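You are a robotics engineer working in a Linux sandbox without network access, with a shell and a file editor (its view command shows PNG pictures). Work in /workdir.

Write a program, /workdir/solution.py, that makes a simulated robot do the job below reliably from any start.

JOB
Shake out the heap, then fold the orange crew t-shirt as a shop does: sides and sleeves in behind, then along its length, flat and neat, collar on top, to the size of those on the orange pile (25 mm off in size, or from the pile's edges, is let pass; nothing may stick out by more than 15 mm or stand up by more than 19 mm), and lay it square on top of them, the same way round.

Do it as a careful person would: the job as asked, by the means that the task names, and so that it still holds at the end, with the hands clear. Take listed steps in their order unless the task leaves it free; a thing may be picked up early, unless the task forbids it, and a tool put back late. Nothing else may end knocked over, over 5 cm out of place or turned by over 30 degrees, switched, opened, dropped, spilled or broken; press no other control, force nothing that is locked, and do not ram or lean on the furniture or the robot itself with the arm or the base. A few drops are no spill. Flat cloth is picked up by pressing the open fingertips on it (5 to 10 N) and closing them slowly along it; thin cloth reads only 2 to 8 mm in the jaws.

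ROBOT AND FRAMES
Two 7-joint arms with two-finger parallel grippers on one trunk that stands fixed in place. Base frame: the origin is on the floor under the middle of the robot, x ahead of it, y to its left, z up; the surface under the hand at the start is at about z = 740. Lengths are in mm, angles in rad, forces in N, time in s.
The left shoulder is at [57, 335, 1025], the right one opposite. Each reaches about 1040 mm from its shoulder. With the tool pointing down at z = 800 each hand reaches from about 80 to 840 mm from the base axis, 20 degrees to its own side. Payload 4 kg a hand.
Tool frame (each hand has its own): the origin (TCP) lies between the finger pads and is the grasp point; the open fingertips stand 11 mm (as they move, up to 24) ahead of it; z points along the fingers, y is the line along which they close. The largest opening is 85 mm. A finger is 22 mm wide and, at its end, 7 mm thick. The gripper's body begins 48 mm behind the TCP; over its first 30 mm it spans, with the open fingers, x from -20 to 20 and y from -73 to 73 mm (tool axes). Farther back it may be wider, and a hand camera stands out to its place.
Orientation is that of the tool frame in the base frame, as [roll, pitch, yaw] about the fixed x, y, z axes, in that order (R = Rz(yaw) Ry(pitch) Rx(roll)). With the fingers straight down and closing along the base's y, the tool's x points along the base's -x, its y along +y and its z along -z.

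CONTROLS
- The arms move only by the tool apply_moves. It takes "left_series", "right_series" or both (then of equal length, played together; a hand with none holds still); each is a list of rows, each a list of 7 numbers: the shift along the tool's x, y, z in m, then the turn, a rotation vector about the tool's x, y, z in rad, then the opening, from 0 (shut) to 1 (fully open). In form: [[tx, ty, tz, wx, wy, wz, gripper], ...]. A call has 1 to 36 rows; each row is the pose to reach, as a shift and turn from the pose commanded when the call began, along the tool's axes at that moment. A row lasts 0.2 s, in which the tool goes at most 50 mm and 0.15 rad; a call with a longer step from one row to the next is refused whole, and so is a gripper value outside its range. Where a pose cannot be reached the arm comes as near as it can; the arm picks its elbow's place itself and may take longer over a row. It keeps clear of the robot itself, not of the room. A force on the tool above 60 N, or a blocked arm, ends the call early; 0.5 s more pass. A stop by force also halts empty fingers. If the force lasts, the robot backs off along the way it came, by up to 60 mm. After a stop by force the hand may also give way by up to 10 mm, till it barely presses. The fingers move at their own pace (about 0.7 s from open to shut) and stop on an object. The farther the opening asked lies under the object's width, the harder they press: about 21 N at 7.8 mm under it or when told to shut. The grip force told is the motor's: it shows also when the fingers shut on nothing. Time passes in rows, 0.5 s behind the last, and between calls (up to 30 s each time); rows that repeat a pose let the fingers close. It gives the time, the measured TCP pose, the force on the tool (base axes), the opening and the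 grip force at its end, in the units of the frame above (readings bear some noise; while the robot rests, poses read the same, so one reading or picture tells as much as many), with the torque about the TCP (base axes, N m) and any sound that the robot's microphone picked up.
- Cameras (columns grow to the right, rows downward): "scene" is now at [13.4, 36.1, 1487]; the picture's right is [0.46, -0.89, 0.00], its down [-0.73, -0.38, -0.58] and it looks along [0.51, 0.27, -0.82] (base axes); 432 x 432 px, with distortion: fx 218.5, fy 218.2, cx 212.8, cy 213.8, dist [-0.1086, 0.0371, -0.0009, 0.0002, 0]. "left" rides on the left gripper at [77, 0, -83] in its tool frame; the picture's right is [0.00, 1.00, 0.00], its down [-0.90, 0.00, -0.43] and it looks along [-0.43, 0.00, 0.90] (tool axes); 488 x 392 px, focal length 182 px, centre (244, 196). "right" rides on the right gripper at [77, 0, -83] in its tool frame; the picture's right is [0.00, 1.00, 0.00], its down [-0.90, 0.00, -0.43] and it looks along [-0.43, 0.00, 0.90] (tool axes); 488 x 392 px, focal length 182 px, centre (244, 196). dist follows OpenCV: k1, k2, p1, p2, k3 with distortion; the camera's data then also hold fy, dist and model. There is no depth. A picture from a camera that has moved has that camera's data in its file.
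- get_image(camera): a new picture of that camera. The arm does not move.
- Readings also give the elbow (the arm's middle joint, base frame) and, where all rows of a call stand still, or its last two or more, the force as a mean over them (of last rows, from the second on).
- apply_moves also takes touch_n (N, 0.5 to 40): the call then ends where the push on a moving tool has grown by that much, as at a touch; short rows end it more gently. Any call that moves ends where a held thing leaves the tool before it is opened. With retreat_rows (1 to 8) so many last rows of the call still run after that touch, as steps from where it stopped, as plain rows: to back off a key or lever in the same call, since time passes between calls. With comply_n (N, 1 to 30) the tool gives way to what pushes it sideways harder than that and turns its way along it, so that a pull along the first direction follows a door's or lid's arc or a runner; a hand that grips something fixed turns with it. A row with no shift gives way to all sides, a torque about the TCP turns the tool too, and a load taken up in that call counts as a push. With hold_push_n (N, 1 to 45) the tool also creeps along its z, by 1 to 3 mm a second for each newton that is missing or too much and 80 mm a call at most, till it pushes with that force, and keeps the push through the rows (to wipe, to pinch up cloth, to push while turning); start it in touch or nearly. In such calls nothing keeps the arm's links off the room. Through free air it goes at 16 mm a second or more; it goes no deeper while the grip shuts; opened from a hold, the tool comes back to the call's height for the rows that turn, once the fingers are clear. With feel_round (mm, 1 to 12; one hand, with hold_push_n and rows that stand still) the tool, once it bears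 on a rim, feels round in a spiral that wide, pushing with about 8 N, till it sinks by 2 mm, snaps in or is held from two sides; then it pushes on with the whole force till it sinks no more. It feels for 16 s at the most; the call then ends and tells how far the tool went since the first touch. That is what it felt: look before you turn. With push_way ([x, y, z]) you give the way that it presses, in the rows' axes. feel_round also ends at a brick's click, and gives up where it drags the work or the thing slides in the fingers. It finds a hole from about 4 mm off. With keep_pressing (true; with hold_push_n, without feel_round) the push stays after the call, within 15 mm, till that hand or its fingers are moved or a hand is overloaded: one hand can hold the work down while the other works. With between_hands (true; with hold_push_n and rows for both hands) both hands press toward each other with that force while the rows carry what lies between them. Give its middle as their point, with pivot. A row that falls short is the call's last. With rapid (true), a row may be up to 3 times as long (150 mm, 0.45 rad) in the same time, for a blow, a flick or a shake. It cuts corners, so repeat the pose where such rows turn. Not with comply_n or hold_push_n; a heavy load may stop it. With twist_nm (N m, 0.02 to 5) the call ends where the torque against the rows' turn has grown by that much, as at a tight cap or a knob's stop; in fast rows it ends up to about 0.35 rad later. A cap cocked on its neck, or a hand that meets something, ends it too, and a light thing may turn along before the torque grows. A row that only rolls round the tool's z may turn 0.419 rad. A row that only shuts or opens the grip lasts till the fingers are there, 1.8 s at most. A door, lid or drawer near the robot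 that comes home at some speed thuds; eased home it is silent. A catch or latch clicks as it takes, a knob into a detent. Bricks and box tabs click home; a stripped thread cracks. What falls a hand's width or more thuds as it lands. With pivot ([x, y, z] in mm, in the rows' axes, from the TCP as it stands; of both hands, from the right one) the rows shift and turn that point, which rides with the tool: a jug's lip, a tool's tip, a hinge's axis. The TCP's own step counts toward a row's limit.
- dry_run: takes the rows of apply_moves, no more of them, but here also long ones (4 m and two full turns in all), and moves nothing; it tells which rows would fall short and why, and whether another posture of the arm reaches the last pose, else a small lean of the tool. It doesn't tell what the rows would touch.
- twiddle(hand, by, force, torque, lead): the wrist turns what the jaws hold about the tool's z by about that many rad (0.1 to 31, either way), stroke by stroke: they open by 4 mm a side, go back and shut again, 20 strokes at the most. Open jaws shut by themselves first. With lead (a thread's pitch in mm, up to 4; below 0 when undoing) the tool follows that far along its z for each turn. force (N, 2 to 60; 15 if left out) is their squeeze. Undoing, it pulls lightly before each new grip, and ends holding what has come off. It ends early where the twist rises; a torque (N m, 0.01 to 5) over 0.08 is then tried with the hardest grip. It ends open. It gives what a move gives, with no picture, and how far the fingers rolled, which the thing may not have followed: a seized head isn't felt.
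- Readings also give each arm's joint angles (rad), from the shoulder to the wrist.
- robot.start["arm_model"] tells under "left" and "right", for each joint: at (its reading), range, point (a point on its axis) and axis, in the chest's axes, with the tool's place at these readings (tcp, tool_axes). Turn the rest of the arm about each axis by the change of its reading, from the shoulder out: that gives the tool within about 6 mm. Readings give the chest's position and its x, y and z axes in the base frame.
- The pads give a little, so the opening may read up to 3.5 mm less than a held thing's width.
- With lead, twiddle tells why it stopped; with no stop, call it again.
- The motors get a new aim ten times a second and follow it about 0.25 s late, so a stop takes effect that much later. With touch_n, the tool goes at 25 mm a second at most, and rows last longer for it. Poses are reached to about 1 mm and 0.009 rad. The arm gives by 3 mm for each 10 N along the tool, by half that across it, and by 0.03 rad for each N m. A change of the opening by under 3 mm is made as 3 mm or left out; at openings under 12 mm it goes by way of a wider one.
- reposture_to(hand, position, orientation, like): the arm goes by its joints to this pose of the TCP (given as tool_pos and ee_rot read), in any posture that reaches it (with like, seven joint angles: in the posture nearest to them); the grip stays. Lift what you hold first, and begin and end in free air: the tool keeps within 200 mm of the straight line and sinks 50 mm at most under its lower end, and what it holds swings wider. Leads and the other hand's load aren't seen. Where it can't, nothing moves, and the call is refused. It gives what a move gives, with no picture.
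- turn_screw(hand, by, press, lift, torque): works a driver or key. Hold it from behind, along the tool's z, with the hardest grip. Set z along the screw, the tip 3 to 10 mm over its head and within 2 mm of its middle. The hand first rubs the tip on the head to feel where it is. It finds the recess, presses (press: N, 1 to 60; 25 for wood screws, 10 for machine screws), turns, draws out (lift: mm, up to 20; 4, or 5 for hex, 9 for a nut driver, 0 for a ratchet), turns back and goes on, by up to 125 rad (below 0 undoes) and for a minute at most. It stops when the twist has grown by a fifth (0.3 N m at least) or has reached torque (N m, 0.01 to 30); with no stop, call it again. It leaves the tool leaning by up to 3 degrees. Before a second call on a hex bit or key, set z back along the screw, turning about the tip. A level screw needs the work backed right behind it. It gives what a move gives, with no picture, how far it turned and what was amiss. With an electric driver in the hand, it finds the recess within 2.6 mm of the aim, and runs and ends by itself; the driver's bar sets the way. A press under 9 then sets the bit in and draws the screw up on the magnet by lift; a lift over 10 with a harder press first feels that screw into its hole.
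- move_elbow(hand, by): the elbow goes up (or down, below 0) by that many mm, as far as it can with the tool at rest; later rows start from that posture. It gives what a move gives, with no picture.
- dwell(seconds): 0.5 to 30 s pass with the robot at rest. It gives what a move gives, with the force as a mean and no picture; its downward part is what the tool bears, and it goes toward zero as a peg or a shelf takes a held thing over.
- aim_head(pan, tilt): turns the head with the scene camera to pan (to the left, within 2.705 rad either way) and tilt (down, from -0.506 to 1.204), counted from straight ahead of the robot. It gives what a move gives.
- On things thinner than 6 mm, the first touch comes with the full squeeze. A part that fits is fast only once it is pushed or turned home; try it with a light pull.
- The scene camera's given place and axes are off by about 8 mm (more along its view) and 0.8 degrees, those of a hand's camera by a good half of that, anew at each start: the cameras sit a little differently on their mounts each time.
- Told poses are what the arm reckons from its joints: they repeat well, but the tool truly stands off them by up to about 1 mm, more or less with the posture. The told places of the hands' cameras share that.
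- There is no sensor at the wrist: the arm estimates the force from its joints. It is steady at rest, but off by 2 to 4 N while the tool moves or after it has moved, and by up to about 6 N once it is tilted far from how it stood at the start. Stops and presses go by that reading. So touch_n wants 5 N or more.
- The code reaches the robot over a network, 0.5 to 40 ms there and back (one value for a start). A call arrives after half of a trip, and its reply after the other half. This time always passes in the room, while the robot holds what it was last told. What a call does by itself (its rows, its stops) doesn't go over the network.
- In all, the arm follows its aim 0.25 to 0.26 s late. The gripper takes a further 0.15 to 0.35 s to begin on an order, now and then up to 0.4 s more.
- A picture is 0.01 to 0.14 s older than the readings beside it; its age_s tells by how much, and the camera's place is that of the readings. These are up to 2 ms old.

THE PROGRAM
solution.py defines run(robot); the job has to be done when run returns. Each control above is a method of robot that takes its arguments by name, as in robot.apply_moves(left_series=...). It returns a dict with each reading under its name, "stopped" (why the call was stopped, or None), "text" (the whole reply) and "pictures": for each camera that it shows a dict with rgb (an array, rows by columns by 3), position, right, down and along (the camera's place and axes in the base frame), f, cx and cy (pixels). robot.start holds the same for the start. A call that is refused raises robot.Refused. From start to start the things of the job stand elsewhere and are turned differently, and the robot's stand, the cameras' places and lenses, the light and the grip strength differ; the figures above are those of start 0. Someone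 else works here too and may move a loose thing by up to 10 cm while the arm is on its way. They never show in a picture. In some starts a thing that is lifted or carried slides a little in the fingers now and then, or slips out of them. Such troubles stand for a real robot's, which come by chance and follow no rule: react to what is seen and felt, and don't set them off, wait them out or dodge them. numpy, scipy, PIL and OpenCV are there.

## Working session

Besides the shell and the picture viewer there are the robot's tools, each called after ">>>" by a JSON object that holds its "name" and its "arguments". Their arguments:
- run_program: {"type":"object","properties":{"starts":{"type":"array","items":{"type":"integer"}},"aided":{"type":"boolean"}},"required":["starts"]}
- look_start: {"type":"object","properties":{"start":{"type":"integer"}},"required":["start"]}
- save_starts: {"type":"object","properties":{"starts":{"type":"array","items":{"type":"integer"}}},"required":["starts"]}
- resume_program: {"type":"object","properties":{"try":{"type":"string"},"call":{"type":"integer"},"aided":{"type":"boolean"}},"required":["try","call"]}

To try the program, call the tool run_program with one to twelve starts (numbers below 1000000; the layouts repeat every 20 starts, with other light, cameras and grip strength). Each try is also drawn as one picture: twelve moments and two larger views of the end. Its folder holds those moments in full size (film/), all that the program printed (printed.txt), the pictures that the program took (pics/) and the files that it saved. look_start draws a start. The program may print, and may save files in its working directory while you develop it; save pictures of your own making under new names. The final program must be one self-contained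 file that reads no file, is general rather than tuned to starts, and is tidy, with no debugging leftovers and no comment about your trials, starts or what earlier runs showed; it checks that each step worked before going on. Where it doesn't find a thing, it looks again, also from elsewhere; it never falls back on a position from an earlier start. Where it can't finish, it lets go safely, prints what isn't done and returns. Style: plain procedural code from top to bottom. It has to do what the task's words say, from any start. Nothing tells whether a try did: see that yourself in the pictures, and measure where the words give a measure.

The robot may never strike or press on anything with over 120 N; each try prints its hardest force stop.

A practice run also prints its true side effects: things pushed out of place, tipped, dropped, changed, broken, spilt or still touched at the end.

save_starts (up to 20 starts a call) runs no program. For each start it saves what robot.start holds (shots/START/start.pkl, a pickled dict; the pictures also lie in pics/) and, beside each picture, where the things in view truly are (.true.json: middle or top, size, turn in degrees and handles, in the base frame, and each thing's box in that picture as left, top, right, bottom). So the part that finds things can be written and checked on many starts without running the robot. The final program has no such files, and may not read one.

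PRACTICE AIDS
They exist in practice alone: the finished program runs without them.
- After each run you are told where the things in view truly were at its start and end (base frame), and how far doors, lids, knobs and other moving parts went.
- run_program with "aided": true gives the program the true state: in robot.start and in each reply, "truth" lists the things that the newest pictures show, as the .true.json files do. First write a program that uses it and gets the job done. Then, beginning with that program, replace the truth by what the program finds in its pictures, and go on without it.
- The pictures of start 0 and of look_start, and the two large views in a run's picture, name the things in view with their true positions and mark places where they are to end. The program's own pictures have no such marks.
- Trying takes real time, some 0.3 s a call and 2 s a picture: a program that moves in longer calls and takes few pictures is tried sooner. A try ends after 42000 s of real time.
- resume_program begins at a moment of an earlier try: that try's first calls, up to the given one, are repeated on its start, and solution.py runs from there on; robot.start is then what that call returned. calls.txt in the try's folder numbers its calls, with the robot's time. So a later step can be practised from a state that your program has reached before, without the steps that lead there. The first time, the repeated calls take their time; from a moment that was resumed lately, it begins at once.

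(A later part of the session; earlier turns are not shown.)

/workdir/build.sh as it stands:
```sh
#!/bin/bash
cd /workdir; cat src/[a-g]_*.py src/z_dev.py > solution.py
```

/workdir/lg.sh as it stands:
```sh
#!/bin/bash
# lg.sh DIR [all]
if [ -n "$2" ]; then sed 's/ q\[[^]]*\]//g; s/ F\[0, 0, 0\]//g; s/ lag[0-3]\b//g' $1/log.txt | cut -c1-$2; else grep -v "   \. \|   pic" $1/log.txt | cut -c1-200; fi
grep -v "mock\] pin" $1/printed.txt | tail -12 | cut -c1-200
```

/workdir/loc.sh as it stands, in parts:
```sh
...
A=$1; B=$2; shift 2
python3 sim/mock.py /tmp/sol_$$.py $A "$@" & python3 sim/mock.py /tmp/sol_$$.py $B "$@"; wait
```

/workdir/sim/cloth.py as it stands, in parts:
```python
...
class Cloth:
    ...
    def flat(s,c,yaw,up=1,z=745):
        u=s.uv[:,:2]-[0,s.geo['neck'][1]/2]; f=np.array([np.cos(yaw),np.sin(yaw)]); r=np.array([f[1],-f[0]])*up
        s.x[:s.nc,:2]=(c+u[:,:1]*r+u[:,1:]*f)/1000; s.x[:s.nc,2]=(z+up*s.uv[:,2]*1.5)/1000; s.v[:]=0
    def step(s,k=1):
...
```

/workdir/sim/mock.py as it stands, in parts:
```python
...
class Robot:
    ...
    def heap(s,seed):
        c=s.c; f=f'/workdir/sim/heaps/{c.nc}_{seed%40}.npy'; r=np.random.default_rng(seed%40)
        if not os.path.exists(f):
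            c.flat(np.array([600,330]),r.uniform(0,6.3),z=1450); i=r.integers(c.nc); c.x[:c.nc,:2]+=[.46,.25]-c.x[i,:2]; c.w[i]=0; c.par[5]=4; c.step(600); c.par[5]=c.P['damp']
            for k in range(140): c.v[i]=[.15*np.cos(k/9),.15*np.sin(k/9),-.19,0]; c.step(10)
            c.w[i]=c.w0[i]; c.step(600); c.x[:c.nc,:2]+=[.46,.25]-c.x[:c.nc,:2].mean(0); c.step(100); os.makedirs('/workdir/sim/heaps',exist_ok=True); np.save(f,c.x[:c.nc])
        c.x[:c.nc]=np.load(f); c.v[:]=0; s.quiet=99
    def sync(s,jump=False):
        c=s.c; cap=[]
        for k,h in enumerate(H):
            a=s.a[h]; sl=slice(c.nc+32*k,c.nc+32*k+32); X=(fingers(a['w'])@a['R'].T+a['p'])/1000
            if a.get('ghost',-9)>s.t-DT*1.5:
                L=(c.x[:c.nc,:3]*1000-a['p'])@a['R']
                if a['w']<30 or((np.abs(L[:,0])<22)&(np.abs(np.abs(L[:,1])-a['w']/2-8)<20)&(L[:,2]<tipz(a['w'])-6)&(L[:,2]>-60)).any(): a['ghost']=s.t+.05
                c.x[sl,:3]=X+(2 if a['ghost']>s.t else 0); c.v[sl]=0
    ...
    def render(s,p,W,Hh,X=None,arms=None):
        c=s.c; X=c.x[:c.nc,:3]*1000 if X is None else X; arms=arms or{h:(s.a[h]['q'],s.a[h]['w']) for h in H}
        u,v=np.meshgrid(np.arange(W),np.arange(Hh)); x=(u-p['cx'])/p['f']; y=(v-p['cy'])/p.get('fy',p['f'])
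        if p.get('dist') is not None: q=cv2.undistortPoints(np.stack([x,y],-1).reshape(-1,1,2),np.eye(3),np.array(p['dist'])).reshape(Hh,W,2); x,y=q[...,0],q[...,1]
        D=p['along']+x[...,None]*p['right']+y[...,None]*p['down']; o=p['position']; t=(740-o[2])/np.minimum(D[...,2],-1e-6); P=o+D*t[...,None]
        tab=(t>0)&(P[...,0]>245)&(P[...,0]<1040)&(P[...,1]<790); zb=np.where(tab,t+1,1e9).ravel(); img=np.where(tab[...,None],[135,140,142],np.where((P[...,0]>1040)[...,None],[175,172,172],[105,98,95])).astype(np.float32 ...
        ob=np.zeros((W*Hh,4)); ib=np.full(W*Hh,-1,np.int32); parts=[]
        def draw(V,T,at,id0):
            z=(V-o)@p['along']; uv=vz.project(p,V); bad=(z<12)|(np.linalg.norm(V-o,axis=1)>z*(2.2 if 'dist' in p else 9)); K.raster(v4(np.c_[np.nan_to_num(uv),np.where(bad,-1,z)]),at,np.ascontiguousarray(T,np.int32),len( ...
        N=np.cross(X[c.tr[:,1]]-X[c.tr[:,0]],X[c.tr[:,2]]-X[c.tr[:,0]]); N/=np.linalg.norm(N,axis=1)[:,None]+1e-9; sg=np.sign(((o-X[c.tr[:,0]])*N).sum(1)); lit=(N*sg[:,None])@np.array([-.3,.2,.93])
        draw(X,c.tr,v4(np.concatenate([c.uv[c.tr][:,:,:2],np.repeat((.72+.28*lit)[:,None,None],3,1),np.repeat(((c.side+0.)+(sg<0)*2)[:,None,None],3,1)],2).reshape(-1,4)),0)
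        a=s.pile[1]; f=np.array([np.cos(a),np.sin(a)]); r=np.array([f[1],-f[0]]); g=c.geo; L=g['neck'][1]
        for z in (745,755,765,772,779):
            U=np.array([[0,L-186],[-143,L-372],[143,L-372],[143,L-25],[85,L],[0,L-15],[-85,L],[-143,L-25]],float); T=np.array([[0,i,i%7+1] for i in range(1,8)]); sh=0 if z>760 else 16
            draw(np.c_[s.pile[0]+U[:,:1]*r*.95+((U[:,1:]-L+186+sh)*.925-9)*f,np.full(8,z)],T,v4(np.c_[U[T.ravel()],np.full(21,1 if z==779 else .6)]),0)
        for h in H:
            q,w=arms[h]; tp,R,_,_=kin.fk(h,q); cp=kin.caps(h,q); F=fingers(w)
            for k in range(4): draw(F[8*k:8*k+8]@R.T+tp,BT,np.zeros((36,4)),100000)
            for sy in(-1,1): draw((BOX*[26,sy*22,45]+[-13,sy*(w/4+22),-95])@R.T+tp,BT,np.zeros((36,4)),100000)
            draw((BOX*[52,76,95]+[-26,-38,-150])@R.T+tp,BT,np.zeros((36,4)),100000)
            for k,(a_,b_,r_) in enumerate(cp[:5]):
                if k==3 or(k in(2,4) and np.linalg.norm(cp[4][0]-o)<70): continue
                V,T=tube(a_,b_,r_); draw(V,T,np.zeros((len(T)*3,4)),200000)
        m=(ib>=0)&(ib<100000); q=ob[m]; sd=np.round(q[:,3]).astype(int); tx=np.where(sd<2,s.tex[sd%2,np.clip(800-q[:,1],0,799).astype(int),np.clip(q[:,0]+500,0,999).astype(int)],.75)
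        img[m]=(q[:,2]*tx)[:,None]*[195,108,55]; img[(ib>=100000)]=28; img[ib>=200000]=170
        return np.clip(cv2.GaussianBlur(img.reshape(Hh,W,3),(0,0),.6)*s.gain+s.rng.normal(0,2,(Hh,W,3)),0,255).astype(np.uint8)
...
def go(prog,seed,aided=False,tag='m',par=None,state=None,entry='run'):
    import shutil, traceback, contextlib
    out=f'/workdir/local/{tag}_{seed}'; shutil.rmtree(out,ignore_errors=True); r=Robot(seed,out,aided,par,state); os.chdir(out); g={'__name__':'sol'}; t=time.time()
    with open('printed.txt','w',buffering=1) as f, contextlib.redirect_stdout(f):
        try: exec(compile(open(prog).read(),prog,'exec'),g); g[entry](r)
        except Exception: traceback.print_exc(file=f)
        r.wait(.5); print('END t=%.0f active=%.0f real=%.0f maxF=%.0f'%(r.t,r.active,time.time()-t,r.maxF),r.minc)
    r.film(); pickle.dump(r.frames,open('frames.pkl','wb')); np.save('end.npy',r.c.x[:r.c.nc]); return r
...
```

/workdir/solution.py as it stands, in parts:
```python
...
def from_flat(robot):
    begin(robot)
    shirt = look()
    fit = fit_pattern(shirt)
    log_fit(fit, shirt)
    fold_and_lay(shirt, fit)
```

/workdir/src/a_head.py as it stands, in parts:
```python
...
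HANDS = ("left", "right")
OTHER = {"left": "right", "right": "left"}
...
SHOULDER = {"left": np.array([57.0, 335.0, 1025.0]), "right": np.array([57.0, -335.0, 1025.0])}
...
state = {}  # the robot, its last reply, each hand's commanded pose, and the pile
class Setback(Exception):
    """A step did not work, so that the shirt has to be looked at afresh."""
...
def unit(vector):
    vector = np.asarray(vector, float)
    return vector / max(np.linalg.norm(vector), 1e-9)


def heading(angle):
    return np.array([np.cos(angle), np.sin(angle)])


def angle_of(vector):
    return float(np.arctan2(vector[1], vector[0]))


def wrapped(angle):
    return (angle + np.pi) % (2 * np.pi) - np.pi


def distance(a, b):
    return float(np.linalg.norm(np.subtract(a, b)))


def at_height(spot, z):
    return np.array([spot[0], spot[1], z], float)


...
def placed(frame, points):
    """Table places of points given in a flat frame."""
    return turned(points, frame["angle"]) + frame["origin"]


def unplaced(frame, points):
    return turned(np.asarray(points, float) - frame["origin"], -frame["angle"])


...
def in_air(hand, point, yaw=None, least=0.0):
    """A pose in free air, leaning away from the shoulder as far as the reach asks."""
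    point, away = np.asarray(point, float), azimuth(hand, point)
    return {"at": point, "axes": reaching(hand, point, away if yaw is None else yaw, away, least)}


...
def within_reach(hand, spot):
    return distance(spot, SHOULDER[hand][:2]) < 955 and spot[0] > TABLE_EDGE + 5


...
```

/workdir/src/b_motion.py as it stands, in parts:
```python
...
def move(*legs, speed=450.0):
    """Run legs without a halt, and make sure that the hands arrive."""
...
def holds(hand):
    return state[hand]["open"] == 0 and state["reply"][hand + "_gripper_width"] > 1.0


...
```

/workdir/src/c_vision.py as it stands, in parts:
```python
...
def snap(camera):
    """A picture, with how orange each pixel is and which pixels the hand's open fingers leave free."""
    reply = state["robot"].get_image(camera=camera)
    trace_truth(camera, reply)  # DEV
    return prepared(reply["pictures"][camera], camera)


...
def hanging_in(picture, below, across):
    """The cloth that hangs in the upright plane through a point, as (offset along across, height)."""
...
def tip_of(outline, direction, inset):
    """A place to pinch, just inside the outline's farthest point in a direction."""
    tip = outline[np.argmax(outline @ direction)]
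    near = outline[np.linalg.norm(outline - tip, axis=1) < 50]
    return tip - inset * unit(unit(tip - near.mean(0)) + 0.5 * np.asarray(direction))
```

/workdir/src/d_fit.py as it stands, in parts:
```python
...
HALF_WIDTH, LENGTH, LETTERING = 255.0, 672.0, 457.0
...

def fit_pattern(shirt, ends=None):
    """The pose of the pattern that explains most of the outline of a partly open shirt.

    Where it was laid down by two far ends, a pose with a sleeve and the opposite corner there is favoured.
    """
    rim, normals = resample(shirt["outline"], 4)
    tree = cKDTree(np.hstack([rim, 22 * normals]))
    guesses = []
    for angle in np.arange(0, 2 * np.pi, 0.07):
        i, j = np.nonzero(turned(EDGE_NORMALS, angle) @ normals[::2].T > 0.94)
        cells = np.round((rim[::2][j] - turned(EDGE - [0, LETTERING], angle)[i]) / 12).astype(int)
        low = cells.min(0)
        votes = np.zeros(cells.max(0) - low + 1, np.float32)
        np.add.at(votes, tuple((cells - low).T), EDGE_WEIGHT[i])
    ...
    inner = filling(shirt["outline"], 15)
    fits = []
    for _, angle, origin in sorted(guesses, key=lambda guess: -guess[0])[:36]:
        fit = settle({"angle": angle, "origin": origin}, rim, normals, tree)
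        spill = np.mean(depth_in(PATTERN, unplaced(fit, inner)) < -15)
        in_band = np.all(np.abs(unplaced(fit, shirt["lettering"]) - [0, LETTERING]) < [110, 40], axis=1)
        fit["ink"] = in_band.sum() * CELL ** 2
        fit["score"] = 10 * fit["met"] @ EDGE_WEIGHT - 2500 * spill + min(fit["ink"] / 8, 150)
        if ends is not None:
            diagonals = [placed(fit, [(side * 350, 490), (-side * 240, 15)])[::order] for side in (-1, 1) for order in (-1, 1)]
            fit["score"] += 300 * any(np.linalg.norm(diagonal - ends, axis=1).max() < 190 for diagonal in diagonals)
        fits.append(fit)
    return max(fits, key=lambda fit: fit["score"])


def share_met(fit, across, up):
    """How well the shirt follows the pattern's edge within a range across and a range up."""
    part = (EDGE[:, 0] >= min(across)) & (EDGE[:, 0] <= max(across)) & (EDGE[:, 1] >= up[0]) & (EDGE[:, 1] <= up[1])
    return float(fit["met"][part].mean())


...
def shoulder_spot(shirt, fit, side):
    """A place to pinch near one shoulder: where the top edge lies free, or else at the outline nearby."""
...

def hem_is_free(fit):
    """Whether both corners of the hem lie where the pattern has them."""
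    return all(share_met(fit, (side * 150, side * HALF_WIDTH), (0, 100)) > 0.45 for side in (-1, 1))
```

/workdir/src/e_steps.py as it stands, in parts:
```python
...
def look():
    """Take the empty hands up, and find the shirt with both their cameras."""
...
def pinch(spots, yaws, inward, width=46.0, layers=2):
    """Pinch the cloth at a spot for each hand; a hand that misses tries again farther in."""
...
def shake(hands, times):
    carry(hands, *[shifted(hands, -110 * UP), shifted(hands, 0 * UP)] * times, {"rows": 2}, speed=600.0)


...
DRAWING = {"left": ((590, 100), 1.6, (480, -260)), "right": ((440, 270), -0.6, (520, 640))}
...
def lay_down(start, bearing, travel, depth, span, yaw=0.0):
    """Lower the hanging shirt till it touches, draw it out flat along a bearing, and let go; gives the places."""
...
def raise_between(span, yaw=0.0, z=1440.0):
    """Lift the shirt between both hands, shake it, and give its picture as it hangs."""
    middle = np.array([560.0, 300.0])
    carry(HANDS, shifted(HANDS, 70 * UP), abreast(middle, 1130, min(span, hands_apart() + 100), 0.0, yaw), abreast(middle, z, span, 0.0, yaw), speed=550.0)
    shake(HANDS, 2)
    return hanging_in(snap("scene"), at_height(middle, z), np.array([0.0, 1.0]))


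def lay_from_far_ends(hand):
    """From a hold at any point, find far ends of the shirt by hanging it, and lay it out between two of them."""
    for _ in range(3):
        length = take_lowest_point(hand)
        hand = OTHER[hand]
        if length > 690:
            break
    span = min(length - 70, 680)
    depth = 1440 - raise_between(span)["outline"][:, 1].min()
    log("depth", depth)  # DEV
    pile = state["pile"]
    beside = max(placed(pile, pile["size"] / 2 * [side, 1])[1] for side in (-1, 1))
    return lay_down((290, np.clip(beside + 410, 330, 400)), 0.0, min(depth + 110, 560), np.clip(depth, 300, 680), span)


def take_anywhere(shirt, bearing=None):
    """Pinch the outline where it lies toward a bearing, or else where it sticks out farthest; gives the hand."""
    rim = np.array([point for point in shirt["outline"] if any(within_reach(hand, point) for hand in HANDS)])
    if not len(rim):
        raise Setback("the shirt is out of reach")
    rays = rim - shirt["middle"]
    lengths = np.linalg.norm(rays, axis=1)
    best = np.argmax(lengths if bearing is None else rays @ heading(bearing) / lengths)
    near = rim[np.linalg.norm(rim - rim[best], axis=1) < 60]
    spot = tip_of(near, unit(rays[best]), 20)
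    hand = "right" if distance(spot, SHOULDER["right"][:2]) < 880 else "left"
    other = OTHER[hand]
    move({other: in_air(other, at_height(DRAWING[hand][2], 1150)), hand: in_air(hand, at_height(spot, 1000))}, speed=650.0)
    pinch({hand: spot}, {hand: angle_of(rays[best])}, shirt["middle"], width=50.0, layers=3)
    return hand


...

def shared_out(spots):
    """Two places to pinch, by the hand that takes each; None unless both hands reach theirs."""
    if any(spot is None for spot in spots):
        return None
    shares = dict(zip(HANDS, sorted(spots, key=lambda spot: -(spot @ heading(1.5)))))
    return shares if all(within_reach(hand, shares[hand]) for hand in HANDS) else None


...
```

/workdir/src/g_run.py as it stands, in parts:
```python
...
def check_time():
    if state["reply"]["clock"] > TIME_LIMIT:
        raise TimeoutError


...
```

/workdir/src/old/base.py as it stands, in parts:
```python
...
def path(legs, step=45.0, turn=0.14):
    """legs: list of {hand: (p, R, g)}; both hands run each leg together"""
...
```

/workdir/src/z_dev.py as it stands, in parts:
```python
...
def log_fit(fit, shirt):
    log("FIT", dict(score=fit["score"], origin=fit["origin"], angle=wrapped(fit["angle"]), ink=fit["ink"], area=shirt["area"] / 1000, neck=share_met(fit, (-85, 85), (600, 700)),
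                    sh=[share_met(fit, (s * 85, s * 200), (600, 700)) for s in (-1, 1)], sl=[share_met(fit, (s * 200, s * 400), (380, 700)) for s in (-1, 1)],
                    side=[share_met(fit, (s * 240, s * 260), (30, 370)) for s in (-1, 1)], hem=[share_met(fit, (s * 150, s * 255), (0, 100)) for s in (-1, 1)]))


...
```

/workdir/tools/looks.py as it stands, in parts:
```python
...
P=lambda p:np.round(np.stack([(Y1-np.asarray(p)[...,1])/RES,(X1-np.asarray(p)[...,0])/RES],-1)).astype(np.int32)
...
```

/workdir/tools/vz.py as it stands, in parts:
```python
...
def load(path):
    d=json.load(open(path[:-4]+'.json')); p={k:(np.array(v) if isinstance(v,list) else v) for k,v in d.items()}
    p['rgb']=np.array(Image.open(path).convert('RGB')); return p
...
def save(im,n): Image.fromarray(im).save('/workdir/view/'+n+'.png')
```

View /workdir/view/lk.png

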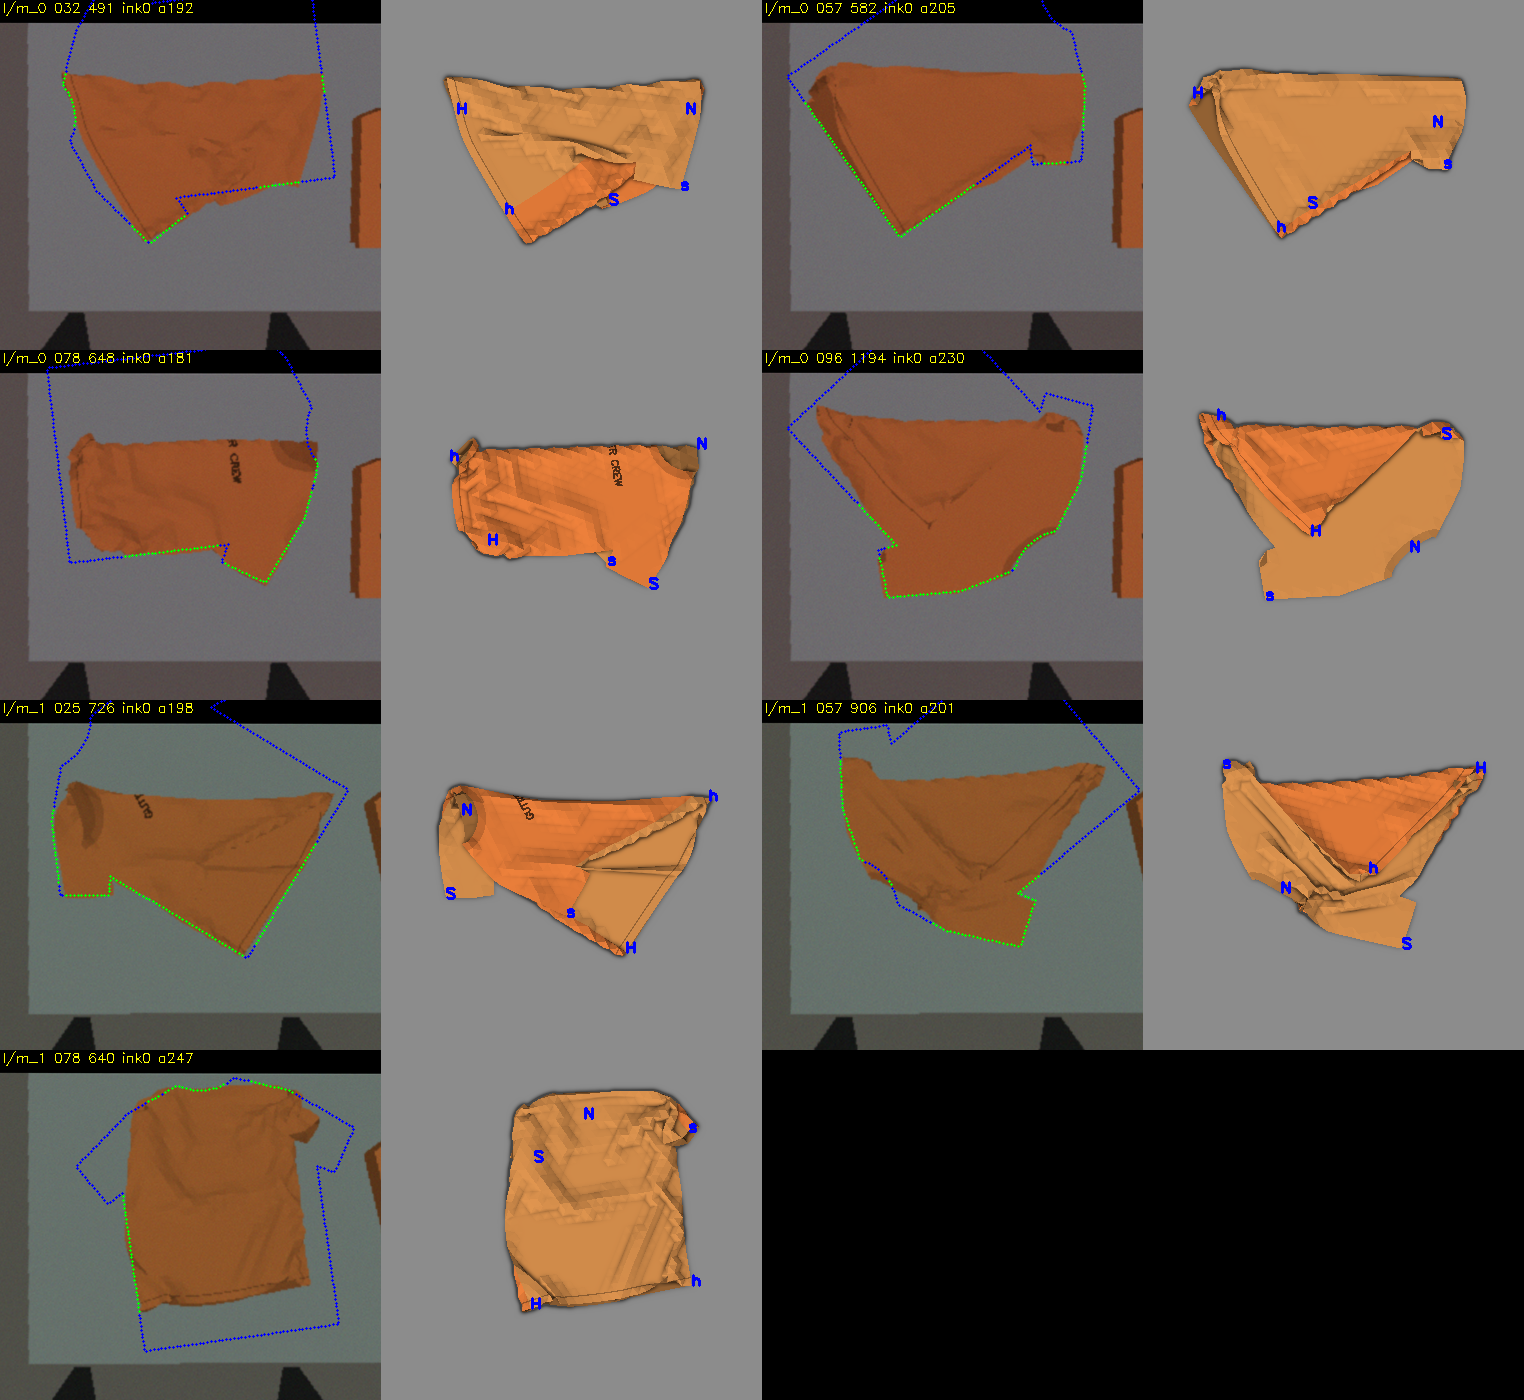

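```bash
cd /workdir; python3 - <<'EOF'
def sub(f,a,b,n=1):
    s=open(f).read(); assert a in s,(f,a[:50]); open(f,'w').write(s.replace(a,b,n))
def cut(f,a,b,new=''):
    s=open(f).read(); i=s.index(a); j=s.index(b,i) if b else len(s); open(f,'w').write(s[:i]+new+s[j:])
sub('sim/mock.py',"img[m]=(q[:,2]*tx)[:,None]*[195,108,55];","img[m]=np.where((tx<.5)[:,None],q[:,2:3]*[85,62,52],(q[:,2]*tx)[:,None]*[195,108,55]);")
sub('sim/mock.py',"c.x[:c.nc]=np.load(f); c.v[:]=0; s.quiet=99","""c.x[:c.nc]=np.load(f); c.v[:]=0; s.quiet=99
        if seed<100:
            f=f[:-4]+'s.npy'
            if not os.path.exists(f):
                i=c.keys[3]; m=c.x[:c.nc,:2].mean(0); d=c.x[i,:2]-m; d/=np.linalg.norm(d); R=np.linalg.norm(c.x[:c.nc,:2]-m,axis=1).max()+.05
                c.w[i]=0; c.v[i,:3]=(np.r_[m+d*R,.75]-c.x[i,:3])/1.0; c.step(400); c.w[i]=c.w0[i]; c.step(300)
                a=(-2.15 if seed%2 else 1.0)-np.arctan2(d[1],d[0]); Q=c.x[:c.nc,:2]-c.x[:c.nc,:2].mean(0); c.x[:c.nc,:2]=Q@np.array([[np.cos(a),np.sin(a)],[-np.sin(a),np.cos(a)]])+[.47,.25]; np.save(f,c.x[:c.nc])
            c.x[:c.nc]=np.load(f); c.v[:]=0""")
cut('src/d_fit.py','def hem_is_free',None,'''def hem_spot(fit, side):
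    """A place to pinch as near to one corner of the hem as the hem lies free, or None."""
    if share_met(fit, (-HALF_WIDTH, HALF_WIDTH), (0, 1)) > 0.55:
        for across in (241, 220, 200, 180):
            if share_met(fit, (side * (across - 25), side * (across + 14)), (0, 1)) > 0.45:
                return placed(fit, [side * across, 24])
    return None


def sleeve_is_out(fit, side):
    return share_met(fit, (side * 280, side * 365), (400, 570)) > 0.5
''')
cut('src/e_steps.py','def take_anywhere','def shared_out','''def take_with(hand, spot, inward):
    other = OTHER[hand]
    move({other: in_air(other, at_height(DRAWING[hand][2], 1150)), hand: in_air(hand, at_height(spot, 1000))}, speed=650.0)
    pinch({hand: spot}, {hand: angle_of(spot - inward)}, inward, width=50.0, layers=3)


def take_anywhere(shirt, bearing=None):
    """Pinch the outline where it lies toward a bearing, or else where it sticks out farthest."""
    rim = np.array([point for point in shirt["outline"] if any(within_reach(hand, point) for hand in HANDS)])
    if not len(rim):
        raise Setback("the shirt is out of reach")
    rays = rim - shirt["middle"]
    lengths = np.linalg.norm(rays, axis=1)
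    best = np.argmax(lengths if bearing is None else rays @ heading(bearing) / lengths)
    spot = tip_of(rim[np.linalg.norm(rim - rim[best], axis=1) < 60], unit(rays[best]), 20)
    take_with("right" if distance(spot, SHOULDER["right"][:2]) < 880 else "left", spot, shirt["middle"])


def take_sleeve(shirt, fit):
    """Pinch a sleeve that lies out, by the hand that then gets the shirt the right way round; tells whether it did."""
    for side in (1, -1):
        spot = placed(fit, [side * 342, 494])
        hands = HANDS[::-1] if fit["face"] == 0 else ["right" if side == fit["face"] else "left"]
        for hand in hands:
            if sleeve_is_out(fit, side) and within_reach(hand, spot) and spot[1] < 420 + 400 * (hand == "left"):
                take_with(hand, spot, placed(fit, [0, 500]))
                return True
    return False


''')
cut('src/e_steps.py','def shared_out',None,'''def shared_out(fit, spots):
    """Two places to pinch, by the hand that takes each.

    None unless both hands reach theirs and the left hand may get the shirt's own right side.
    """
    if any(spot is None for spot in spots):
        return None
    shares = dict(zip(HANDS, sorted(spots, key=lambda spot: -(spot @ heading(1.5)))))
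    right_way_round = fit["face"] * unplaced(fit, shares["left"])[0] <= 0
    return shares if right_way_round and all(within_reach(hand, shares[hand]) for hand in HANDS) else None


def lay_from_shoulders(fit, spots):
    """Hold the shirt by its shoulders, and lay it with the hem near."""
    span = distance(*spots.values()) - 35
    pinch(spots, {hand: fit["angle"] + np.pi / 2 for hand in HANDS}, placed(fit, [0, 300]))
    raise_between(span)
    lay_down((262, 290), 0.0, 640, np.mean([unplaced(fit, spot)[1] for spot in spots.values()]) + 15, span)


def lay_from_hem(fit, corners):
    """Hold the shirt by the corners of its hem, and lay it with the collar near."""
    pinch(corners, {hand: fit["angle"] for hand in HANDS}, placed(fit, [0, 250]), width=40.0)
    span = distance(*corners.values()) - 2
    raise_between(span, np.pi / 2, 1480.0)
    lay_down((240, 357), -0.17, LENGTH - 30, LENGTH - 5, span, np.pi / 2)


def lies_ready(fit):
    """Whether the shirt lies flat and face down, with its collar to the robot."""
    return (fit["face"] < 0 and abs(wrapped(fit["angle"] - np.pi / 2)) < 0.45 and share_met(fit, (-150, 150), (600, LENGTH)) > 0.4
            and all(share_met(fit, (side * 240, side * 260), (30, 370)) > 0.4 for side in (-1, 1)))


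def shake_out():
    """Open the shirt out until it lies ready for folding; gives its outline and the pattern's place."""
    last = None
    while True:
        check_time()
        held = [hand for hand in HANDS if holds(hand)]
        ends = lay_from_far_ends(held[0]) if held else None
        shirt = look()
        fit = fit_pattern(shirt, ends)
        fit["face"] = 1 if fit["ink"] > 400 else -1 if shirt["area"] > 270000 else 0
        log_fit(fit, shirt)  # DEV
        sure = fit["score"] > 840
        if sure and lies_ready(fit):
            return shirt, fit
        corners = shared_out(fit, [hem_spot(fit, side) for side in (-1, 1)]) if shirt["area"] > 140000 else None
        shoulders = shared_out(fit, [shoulder_spot(shirt, fit, side) for side in (-1, 1)]) if sure else None
        if corners and not (shoulders and last == "hem"):
            lay_from_hem(fit, corners)
            last = "hem"
        elif shoulders and last != "shoulders":
            lay_from_shoulders(fit, shoulders)
            last = "shoulders"
        else:
            last = None
            state["tries"] += 1
            if not (fit["score"] > 600 and take_sleeve(shirt, fit)):
                take_anywhere(shirt, None if shirt["area"] < 100000 else np.pi + 0.9 * (-1) ** state["tries"])
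''')
sub('src/z_dev.py',"ink=fit[\"ink\"],","ink=fit[\"ink\"], face=fit.get(\"face\"),")
sub('src/e_steps.py',"""    shake(HANDS, 2)
    return hanging_in(snap("scene"), at_height(middle, z), np.array([0.0, 1.0]))""","""    shake(HANDS, 2)
    return z - hanging_in(snap("scene"), at_height(middle, z), np.array([0.0, 1.0]))["outline"][:, 1].min()""")
sub('src/e_steps.py',"and give its picture as it hangs","and give how far it hangs down")
sub('src/e_steps.py','depth = 1440 - raise_between(span)["outline"][:, 1].min()','depth = raise_between(span)')
EOF
./build.sh; TL=110 ./loc.sh 0 1 aided=1; ./lg.sh local/m_0; ./lg.sh local/m_1;  grep "mock\] pin" local/m_0/printed.txt | cut -c1-120; echo; grep "mock\] pin" local/m_1/printed.txt | cut -c1-120; python3 tools/looks.py lk 4 local/m_0 local/m_1
```

```text
2.8 repose right [0.38,-0.09,0.01,1.66,0.16,1.19,-0.40] [444,-230,1163]
5.7 repose left [-0.23,-0.20,0.02,1.28,-0.09,1.71,0.23] [357,380,1295]
7.7 pile {origin=[587,-196] angle=-0.03 size=[364,281] top=779}
9.2 FIT {score=488 origin=[745,-200] angle=0.55 ink=0.00 face=0 area=71 neck=0.88 sh=[0.69,0.40] sl=[0.00,0.00] side=[0.00,0.00] hem=[0.00,0.00]}
10.3 pinch {right=[296,261]} 50
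18.1 hang right 705
21.0 pinch {left=[736,133]} 50
28.4 depth 388
35.6 FIT {score=723 origin=[1091,617] angle=2.25 ink=0.00 face=0 area=178 neck=0.36 sh=[0.76,0.48] sl=[0.20,0.04] side=[0.00,0.31] hem=[0.00,0.00]}
36.9 pinch {right=[611,204]} 50
43.7 hang right 573
47.0 pinch {left=[670,155]} 50
54.9 hang left 677
57.8 pinch {right=[665,250]} 50
65.7 hang right 649
68.8 pinch {left=[694,160]} 50
76.0 depth 400
83.3 FIT {score=434 origin=[1028,647] angle=2.16 ink=0.00 face=0 area=128 neck=0.21 sh=[0.82,0.00] sl=[0.48,0.00] side=[0.00,0.00] hem=[0.00,0.00]}
84.6 pinch {left=[509,503]} 50
92.2 hang left 693
95.1 pinch {right=[692,289]} 50
102.3 depth 392
111.7 repose right [0.61,-0.04,-0.02,1.42,-0.15,1.37,0.37] [360,-51,1223]
111.7 FIT {score=869 origin=[1035,139] angle=1.01 ink=0.00 face=0 area=171 neck=0.15 sh=[0.00,0.81] sl=[0.07,0.61] side=[0.40,0.00] hem=[0.00,0.00]}
113.2 pinch {left=[797,691]} 50
  [mock] lenient
  [mock] lenient
out of time
END t=117 active=93 real=155 maxF=28 {'arms': (103, 11.2), 'mast': (90, 14.4), 'table': (39, 59.6), 'wall': (178, 72.2), 'self': (153, 2.8)}
2.8 repose right [0.38,-0.09,0.01,1.66,0.16,1.19,-0.40] [444,-230,1163]
5.6 repose left [-0.23,-0.20,0.02,1.28,-0.09,1.71,0.23] [357,380,1295]
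7.7 pile {origin=[664,-253] angle=0.23 size=[363,281] top=779}
9.2 FIT {score=445 origin=[-49,134] angle=-1.12 ink=0.00 face=0 area=77 neck=0.37 sh=[0.00,0.75] sl=[0.00,0.39] side=[0.00,0.00] hem=[0.00,0.00]}
10.3 pinch {right=[341,100]} 50
17.1 hang right 597
20.1 pinch {left=[674,224]} 50
28.2 hang left 705
31.1 pinch {right=[627,361]} 50
38.3 depth 400
45.6 FIT {score=769 origin=[890,58] angle=0.75 ink=0.00 face=0 area=195 neck=0.00 sh=[0.00,0.72] sl=[0.04,0.64] side=[0.06,0.01] hem=[0.00,0.00]}
47.1 pinch {left=[804,652]} 50
54.5 hang left 673
57.4 pinch {right=[706,339]} 50
65.2 hang right 633
68.3 pinch {left=[649,268]} 50
76.4 hang left 649
79.5 pinch {right=[653,358]} 50
86.7 depth 412
96.1 repose right [0.61,-0.04,-0.02,1.42,-0.15,1.37,0.37] [360,-51,1223]
96.1 FIT {score=963 origin=[1058,93] angle=0.87 ink=1170 face=1 area=167 neck=0.60 sh=[0.21,0.05] sl=[0.20,0.31] side=[0.35,0.00] hem=[0.00,0.00]}
97.4 pinch {left=[573,528]} 50
105.2 hang left 701
108.1 pinch {right=[639,366]} 50
115.3 depth 440
122.6 FIT {score=1002 origin=[1059,118] angle=0.96 ink=0.00 face=0 area=168 neck=0.81 sh=[0.45,0.64] sl=[0.00,0.50] side=[0.00,0.00] hem=[0.00,0.00]}
122.6 pinch {left=[686,632] right=[472,305]} 46
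  [mock] lenient
  [mock] lenient
  [mock] lenient
  [mock] lenient
out of time
END t=137 active=121 real=196 maxF=28 {'arms': (96, 62.8), 'mast': (120, 131.8), 'table': (15, 135.4), 'wall': (100, 136.4), 'self': (172, 68.2)}
  [mock] pin right w 3.0 [[-132, 582, 1], [-144, 603, 1]]
  [mock] pin left w 3.0 [[85, 0, -1], [109, 0, -1], [134, 0, -1], [96, 21, -1], [120, 21, -1], [144, 21, -1]]
  [mock] pin right w 3.0 [[-144, 312, 1], [-120, 312, 1], [-96, 312, 1], [-132, 333, 1], [-84, 333, 1]]
  [mock] pin left w 3.0 [[85, 0, -1], [109, 0, -1], [96, 21, -1]]
  [mock] pin right w 3.0 [[-19, 590, 1], [-37, 598, 1], [-53, 612, 1], [-84, 582, 1], [-60, 582, 1], [-36, 582, 1]]
  [mock] pin left w 3.0 [[-36, 0, -1]]
  [mock] pin left w 3.0 [[-109, 0, 1], [-85, 0, 1], [12, 0, 1], [-120, 21, 1], [-96, 21, 1]]
  [mock] pin right w 3.0 [[53, 656, -1], [29, 652, -1]]
  [mock] pin left w 3.0 [[-109, 0, 1], [-85, 0, 1], [-61, 0, 1], [-120, 21, 1], [-96, 21, 1], [-48, 21, 1], [-108, 42, 1

  [mock] pin right w 3.0 [[-255, 49, 0], [-255, 24, 0], [-158, 0, -1], [-134, 0, -1], [-109, 0, -1], [-240, 21, -1], [-2
  [mock] pin left w 3.0 [[120, 655, 0], [98, 663, 0], [96, 644, -1]]
  [mock] pin right w 3.0 [[-158, 0, 1], [-144, 21, 1]]
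  [mock] pin left w 3.0 [[75, 672, 0], [69, 664, -1], [53, 656, -1], [72, 603, -1], [84, 624, -1], [72, 644, -1]]
  [mock] pin right w 3.0 [[-144, 21, 1], [-120, 21, 1], [-156, 42, 1], [-132, 42, 1]]
  [mock] pin left w 3.0 [[165, 637, 0], [29, 652, -1], [120, 603, -1], [144, 603, -1], [12, 624, -1], [36, 624, -1], [15
  [mock] pin right w 3.0 [[-134, 0, 1], [-120, 21, 1]]
  [mock] pin left w 3.0 [[-249, 590, 0], [-264, 561, 1], [-240, 561, 1], [-240, 561, -1]]
  [mock] pin right w 3.0 [[231, 0, -1]]
  [mock] pin left w 2.1 [[-65, 630, 1], [-72, 650, 1], [-84, 624, -1], [-72, 644, -1]]
  [mock] pin right w 2.1 [[325, 435, -1]]
```

View /workdir/view/lk.png

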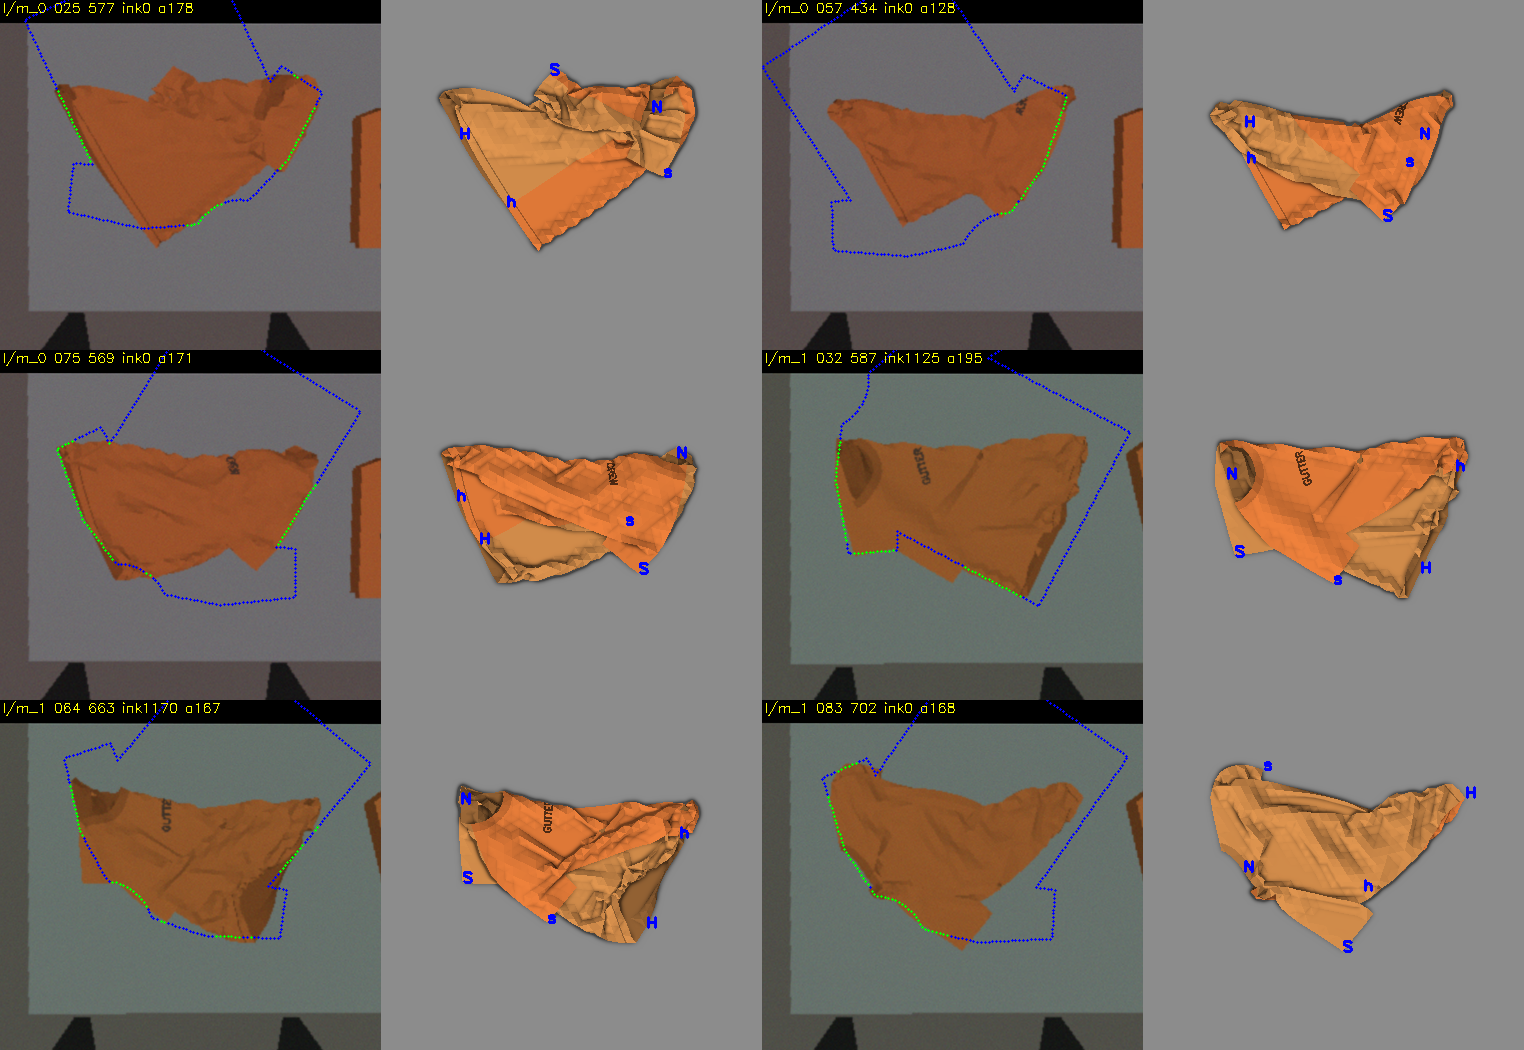

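```bash
cd /workdir; rm -f sim/heaps/*s.npy; python3 - <<'EOF'
def sub(f,a,b,n=1):
    s=open(f).read(); assert a in s,(f,a[:50]); open(f,'w').write(s.replace(a,b,n))
def cut(f,a,b,new=''):
    s=open(f).read(); i=s.index(a); j=s.index(b,i) if b else len(s); open(f,'w').write(s[:i]+new+s[j:])
cut('sim/mock.py',"                i=c.keys[3]; m=","                a=(-2.15","""                c.flat(np.array([600,330]),r.uniform(0,6.3),z=1560); i=c.keys[3]; c.x[:c.nc,:2]+=[.46,.25]-c.x[i,:2]; c.w[i]=0; c.par[5]=4; c.step(600); c.par[5]=c.P['damp']; d=np.array([0,1.])
                for k in range(140): c.v[i]=[.15*np.cos(k/9),.15*np.sin(k/9),-.18,0]; c.step(10)
                c.v[i,:3]=(np.r_[c.x[:c.nc,:2].mean(0)+d*.2,.76]-c.x[i,:3])/1.0; c.step(400); c.w[i]=c.w0[i]; c.step(400)
""")
cut('src/d_fit.py','        if ends is not None:','        fits.append(fit)')
cut('src/d_fit.py','def fit_pattern','    rim, normals = resample','''def fit_pattern(shirt):
    """The pose of the pattern that explains most of the outline of a partly open shirt."""
''')
sub('src/e_steps.py','fit_pattern(shirt, ends)','fit_pattern(shirt)')
sub('src/e_steps.py','sure = fit["score"] > 840','sure = fit["score"] > 800')
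EOF
cat > /tmp/ff.py <<'EOF'
import sys,os; sys.path[:0]=['/workdir/sim','/workdir/tools']
import numpy as np, mock
def st(c,r):
    a=np.pi-0.17; c.flat(np.array([235,357])-336*np.array([np.cos(a),np.sin(a)]),a,up=-1); c.step(200)
for sd in sys.argv[1].split(','): mock.go('/workdir/solution.py',int(sd),True,'f',par={k:float(v) for k,v in (x.split('=') for x in sys.argv[2:])},state=st,entry='from_flat')
EOF
./build.sh; export OMP_NUM_THREADS=1 OPENBLAS_NUM_THREADS=1; (TL=75 python3 sim/mock.py solution.py 0,1 aided=1 &  python3 /tmp/ff.py 0,1; wait);  ./lg.sh local/m_0; ./lg.sh local/m_1; ./lg.sh local/f_0; ./lg.sh local/f_1; python3 tools/looks.py lk 4 local/m_0 local/m_1
```

```text
2.8 repose right [0.38,-0.09,0.01,1.66,0.16,1.19,-0.40] [444,-230,1163]
5.7 repose left [-0.23,-0.20,0.02,1.28,-0.09,1.71,0.23] [357,380,1295]
7.7 pile {origin=[587,-196] angle=-0.03 size=[364,281] top=779}
9.2 FIT {score=382 origin=[1000,175] angle=1.01 ink=0.00 face=0 area=58 neck=0.00 sh=[0.30,0.00] sl=[0.66,0.00] side=[0.07,0.00] hem=[0.00,0.00]}
10.5 pinch {right=[404,371]} 50
17.9 hang right 753
20.6 pinch {left=[734,128]} 50
28.0 depth 392
35.2 FIT {score=783 origin=[968,632] angle=2.51 ink=0.00 face=0 area=177 neck=0.80 sh=[0.75,0.77] sl=[0.03,0.42] side=[0.00,0.35] hem=[0.00,0.01]}
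36.3 pinch {right=[510,167]} 50
43.1 hang right 713
46.0 pinch {left=[785,143]} 50
53.4 depth 384
60.7 FIT {score=714 origin=[1082,560] angle=2.02 ink=0.00 face=0 area=195 neck=0.62 sh=[0.20,0.65] sl=[0.44,0.16] side=[0.00,0.53] hem=[0.00,0.00]}
62.0 pinch {left=[482,538]} 50
69.6 hang left 649
72.7 pinch {right=[648,301]} 50
80.4 hang right 733
83.3 pinch {left=[689,154]} 50
90.7 depth 392
100.1 repose right [0.61,-0.04,-0.02,1.42,-0.15,1.37,0.37] [360,-51,1223]
100.1 FIT {score=749 origin=[595,649] angle=-2.70 ink=0.00 face=0 area=205 neck=0.00 sh=[0.00,0.43] sl=[0.00,0.84] side=[0.00,0.58] hem=[0.36,0.01]}
101.2 pinch {right=[499,56]} 50
  [mock] lenient
  [mock] lenient
  [mock] lenient
  [mock] lenient
  [mock] lenient
  [mock] lenient
out of time
END t=105 active=80 real=141 maxF=28 {'arms': (153, 15.6), 'mast': (134, 10.4), 'table': (40, 12.4), 'wall': (177, 21.0), 'self': (153, 2.8)}
2.8 repose right [0.38,-0.09,0.01,1.66,0.16,1.19,-0.40] [444,-230,1163]
5.6 repose left [-0.23,-0.20,0.02,1.28,-0.09,1.71,0.23] [357,380,1295]
7.7 pile {origin=[664,-253] angle=0.23 size=[363,281] top=779}
9.2 FIT {score=443 origin=[993,154] angle=1.40 ink=0.00 face=0 area=70 neck=0.80 sh=[0.65,0.34] sl=[0.00,0.00] side=[0.00,0.00] hem=[0.00,0.00]}
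10.3 pinch {right=[358,105]} 50
17.1 hang right 717
19.9 SETBACK the shirt is not to be seen on the table
25.6 hang right 685
28.5 pinch {left=[703,53]} 50
36.6 hang left 800
39.3 pinch {right=[536,457]} 50
46.7 depth 396
53.9 FIT {score=936 origin=[1014,593] angle=2.37 ink=0.00 face=0 area=195 neck=0.70 sh=[0.33,0.71] sl=[0.19,0.80] side=[0.00,0.10] hem=[0.00,0.00]}
53.9 pinch {left=[447,308] right=[774,16]} 46
71.2 repose right [0.61,-0.04,-0.02,1.42,-0.15,1.37,0.37] [360,-51,1223]
71.2 FIT {score=615 origin=[371,244] angle=-1.50 ink=1332 face=1 area=211 neck=0.00 sh=[0.00,0.00] sl=[0.67,0.00] side=[0.67,0.00] hem=[0.03,0.00]}
72.7 pinch {left=[838,622]} 50
75.9 pinch {left=[839,606]} 66
  [mock] lenient
  [mock] lenient
  [mock] lenient
out of time
END t=79 active=67 real=101 maxF=19 {'arms': (106, 32.4), 'mast': (126, 62.6), 'table': (16, 66.2), 'wall': (101, 67.0), 'self': (173, 19.8)}
2.8 repose right [0.38,-0.09,0.01,1.66,0.16,1.19,-0.40] [444,-230,1163]
5.7 repose left [-0.23,-0.20,0.02,1.28,-0.09,1.71,0.23] [357,380,1295]
7.7 pile {origin=[587,-196] angle=-0.03 size=[364,281] top=779}
9.2 FIT {score=2040 origin=[906,244] angle=1.40 ink=0.00 face=None area=345 neck=0.79 sh=[0.89,0.81] sl=[0.90,0.82] side=[0.90,0.93] hem=[0.90,0.90]}
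9.2 pinch {left=[471,667]} 40
16.5 sleeve
16.5 pinch {left=[925,488]} 40
20.1 pinch {left=[922,472]} 56
    fold_sides(shirt, fit)
    ~~~~~~~~~~^^^^^^^^^^^^
  File "/workdir/solution.py", line 741, in fold_sides
    fold_in(fit, np.array([side * (np.max(side * hem[:, 0]) - 11), 22]), line)
    ~~~~~~~^^^^^^^^^^^^^^^^^^^^^^^^^^^^^^^^^^^^^^^^^^^^^^^^^^^^^^^^^^^^^^^^^^^
  File "/workdir/solution.py", line 726, in fold_in
    pinch({"left": placed(fit, point)}, {"left": fit["angle"] + np.pi / 2}, placed(fit, [0, point[1]]), width=40.0)
    ~~~~~^^^^^^^^^^^^^^^^^^^^^^^^^^^^^^^^^^^^^^^^^^^^^^^^^^^^^^^^^^^^^^^^^^^^^^^^^^^^^^^^^^^^^^^^^^^^^^^^^^^^^^^^^^
  File "/workdir/solution.py", line 514, in pinch
    raise Setback("the fingers closed on nothing")
sol.Setback: the fingers closed on nothing
END t=25 active=10 real=18 maxF=17 {'arms': (233, 16.0), 'mast': (170, 0.2), 'table': (37, 21.6), 'wall': (116, 18.6), 'self': (153, 2.8)}
2.8 repose right [0.38,-0.09,0.01,1.66,0.16,1.19,-0.40] [444,-230,1163]
5.6 repose left [-0.23,-0.20,0.02,1.28,-0.09,1.71,0.23] [357,380,1295]
7.7 pile {origin=[664,-253] angle=0.23 size=[363,281] top=779}
9.2 FIT {score=2061 origin=[899,242] angle=1.40 ink=0.00 face=None area=344 neck=0.80 sh=[0.86,0.86] sl=[0.93,0.84] side=[0.90,0.91] hem=[0.84,0.93]}
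9.2 pinch {left=[468,664]} 40
16.5 sleeve
16.5 pinch {left=[918,486]} 40
23.8 corner
23.8 pinch {left=[348,-11]} 40
27.4 pinch {left=[350,4.56]} 56
    fold_sides(shirt, fit)
    ~~~~~~~~~~^^^^^^^^^^^^
  File "/workdir/solution.py", line 738, in fold_sides
    fold_in(fit, tip - [side * 15, 0], line)
    ~~~~~~~^^^^^^^^^^^^^^^^^^^^^^^^^^^^^^^^^
  File "/workdir/solution.py", line 726, in fold_in
    pinch({"left": placed(fit, point)}, {"left": fit["angle"] + np.pi / 2}, placed(fit, [0, point[1]]), width=40.0)
    ~~~~~^^^^^^^^^^^^^^^^^^^^^^^^^^^^^^^^^^^^^^^^^^^^^^^^^^^^^^^^^^^^^^^^^^^^^^^^^^^^^^^^^^^^^^^^^^^^^^^^^^^^^^^^^^
  File "/workdir/solution.py", line 514, in pinch
    raise Setback("the fingers closed on nothing")
sol.Setback: the fingers closed on nothing
END t=32 active=18 real=33 maxF=17 {'arms': (-5, 32.0), 'mast': (120, 31.4), 'table': (42, 19.0), 'wall': (122, 18.4), 'self': (162, 15.0)}
```

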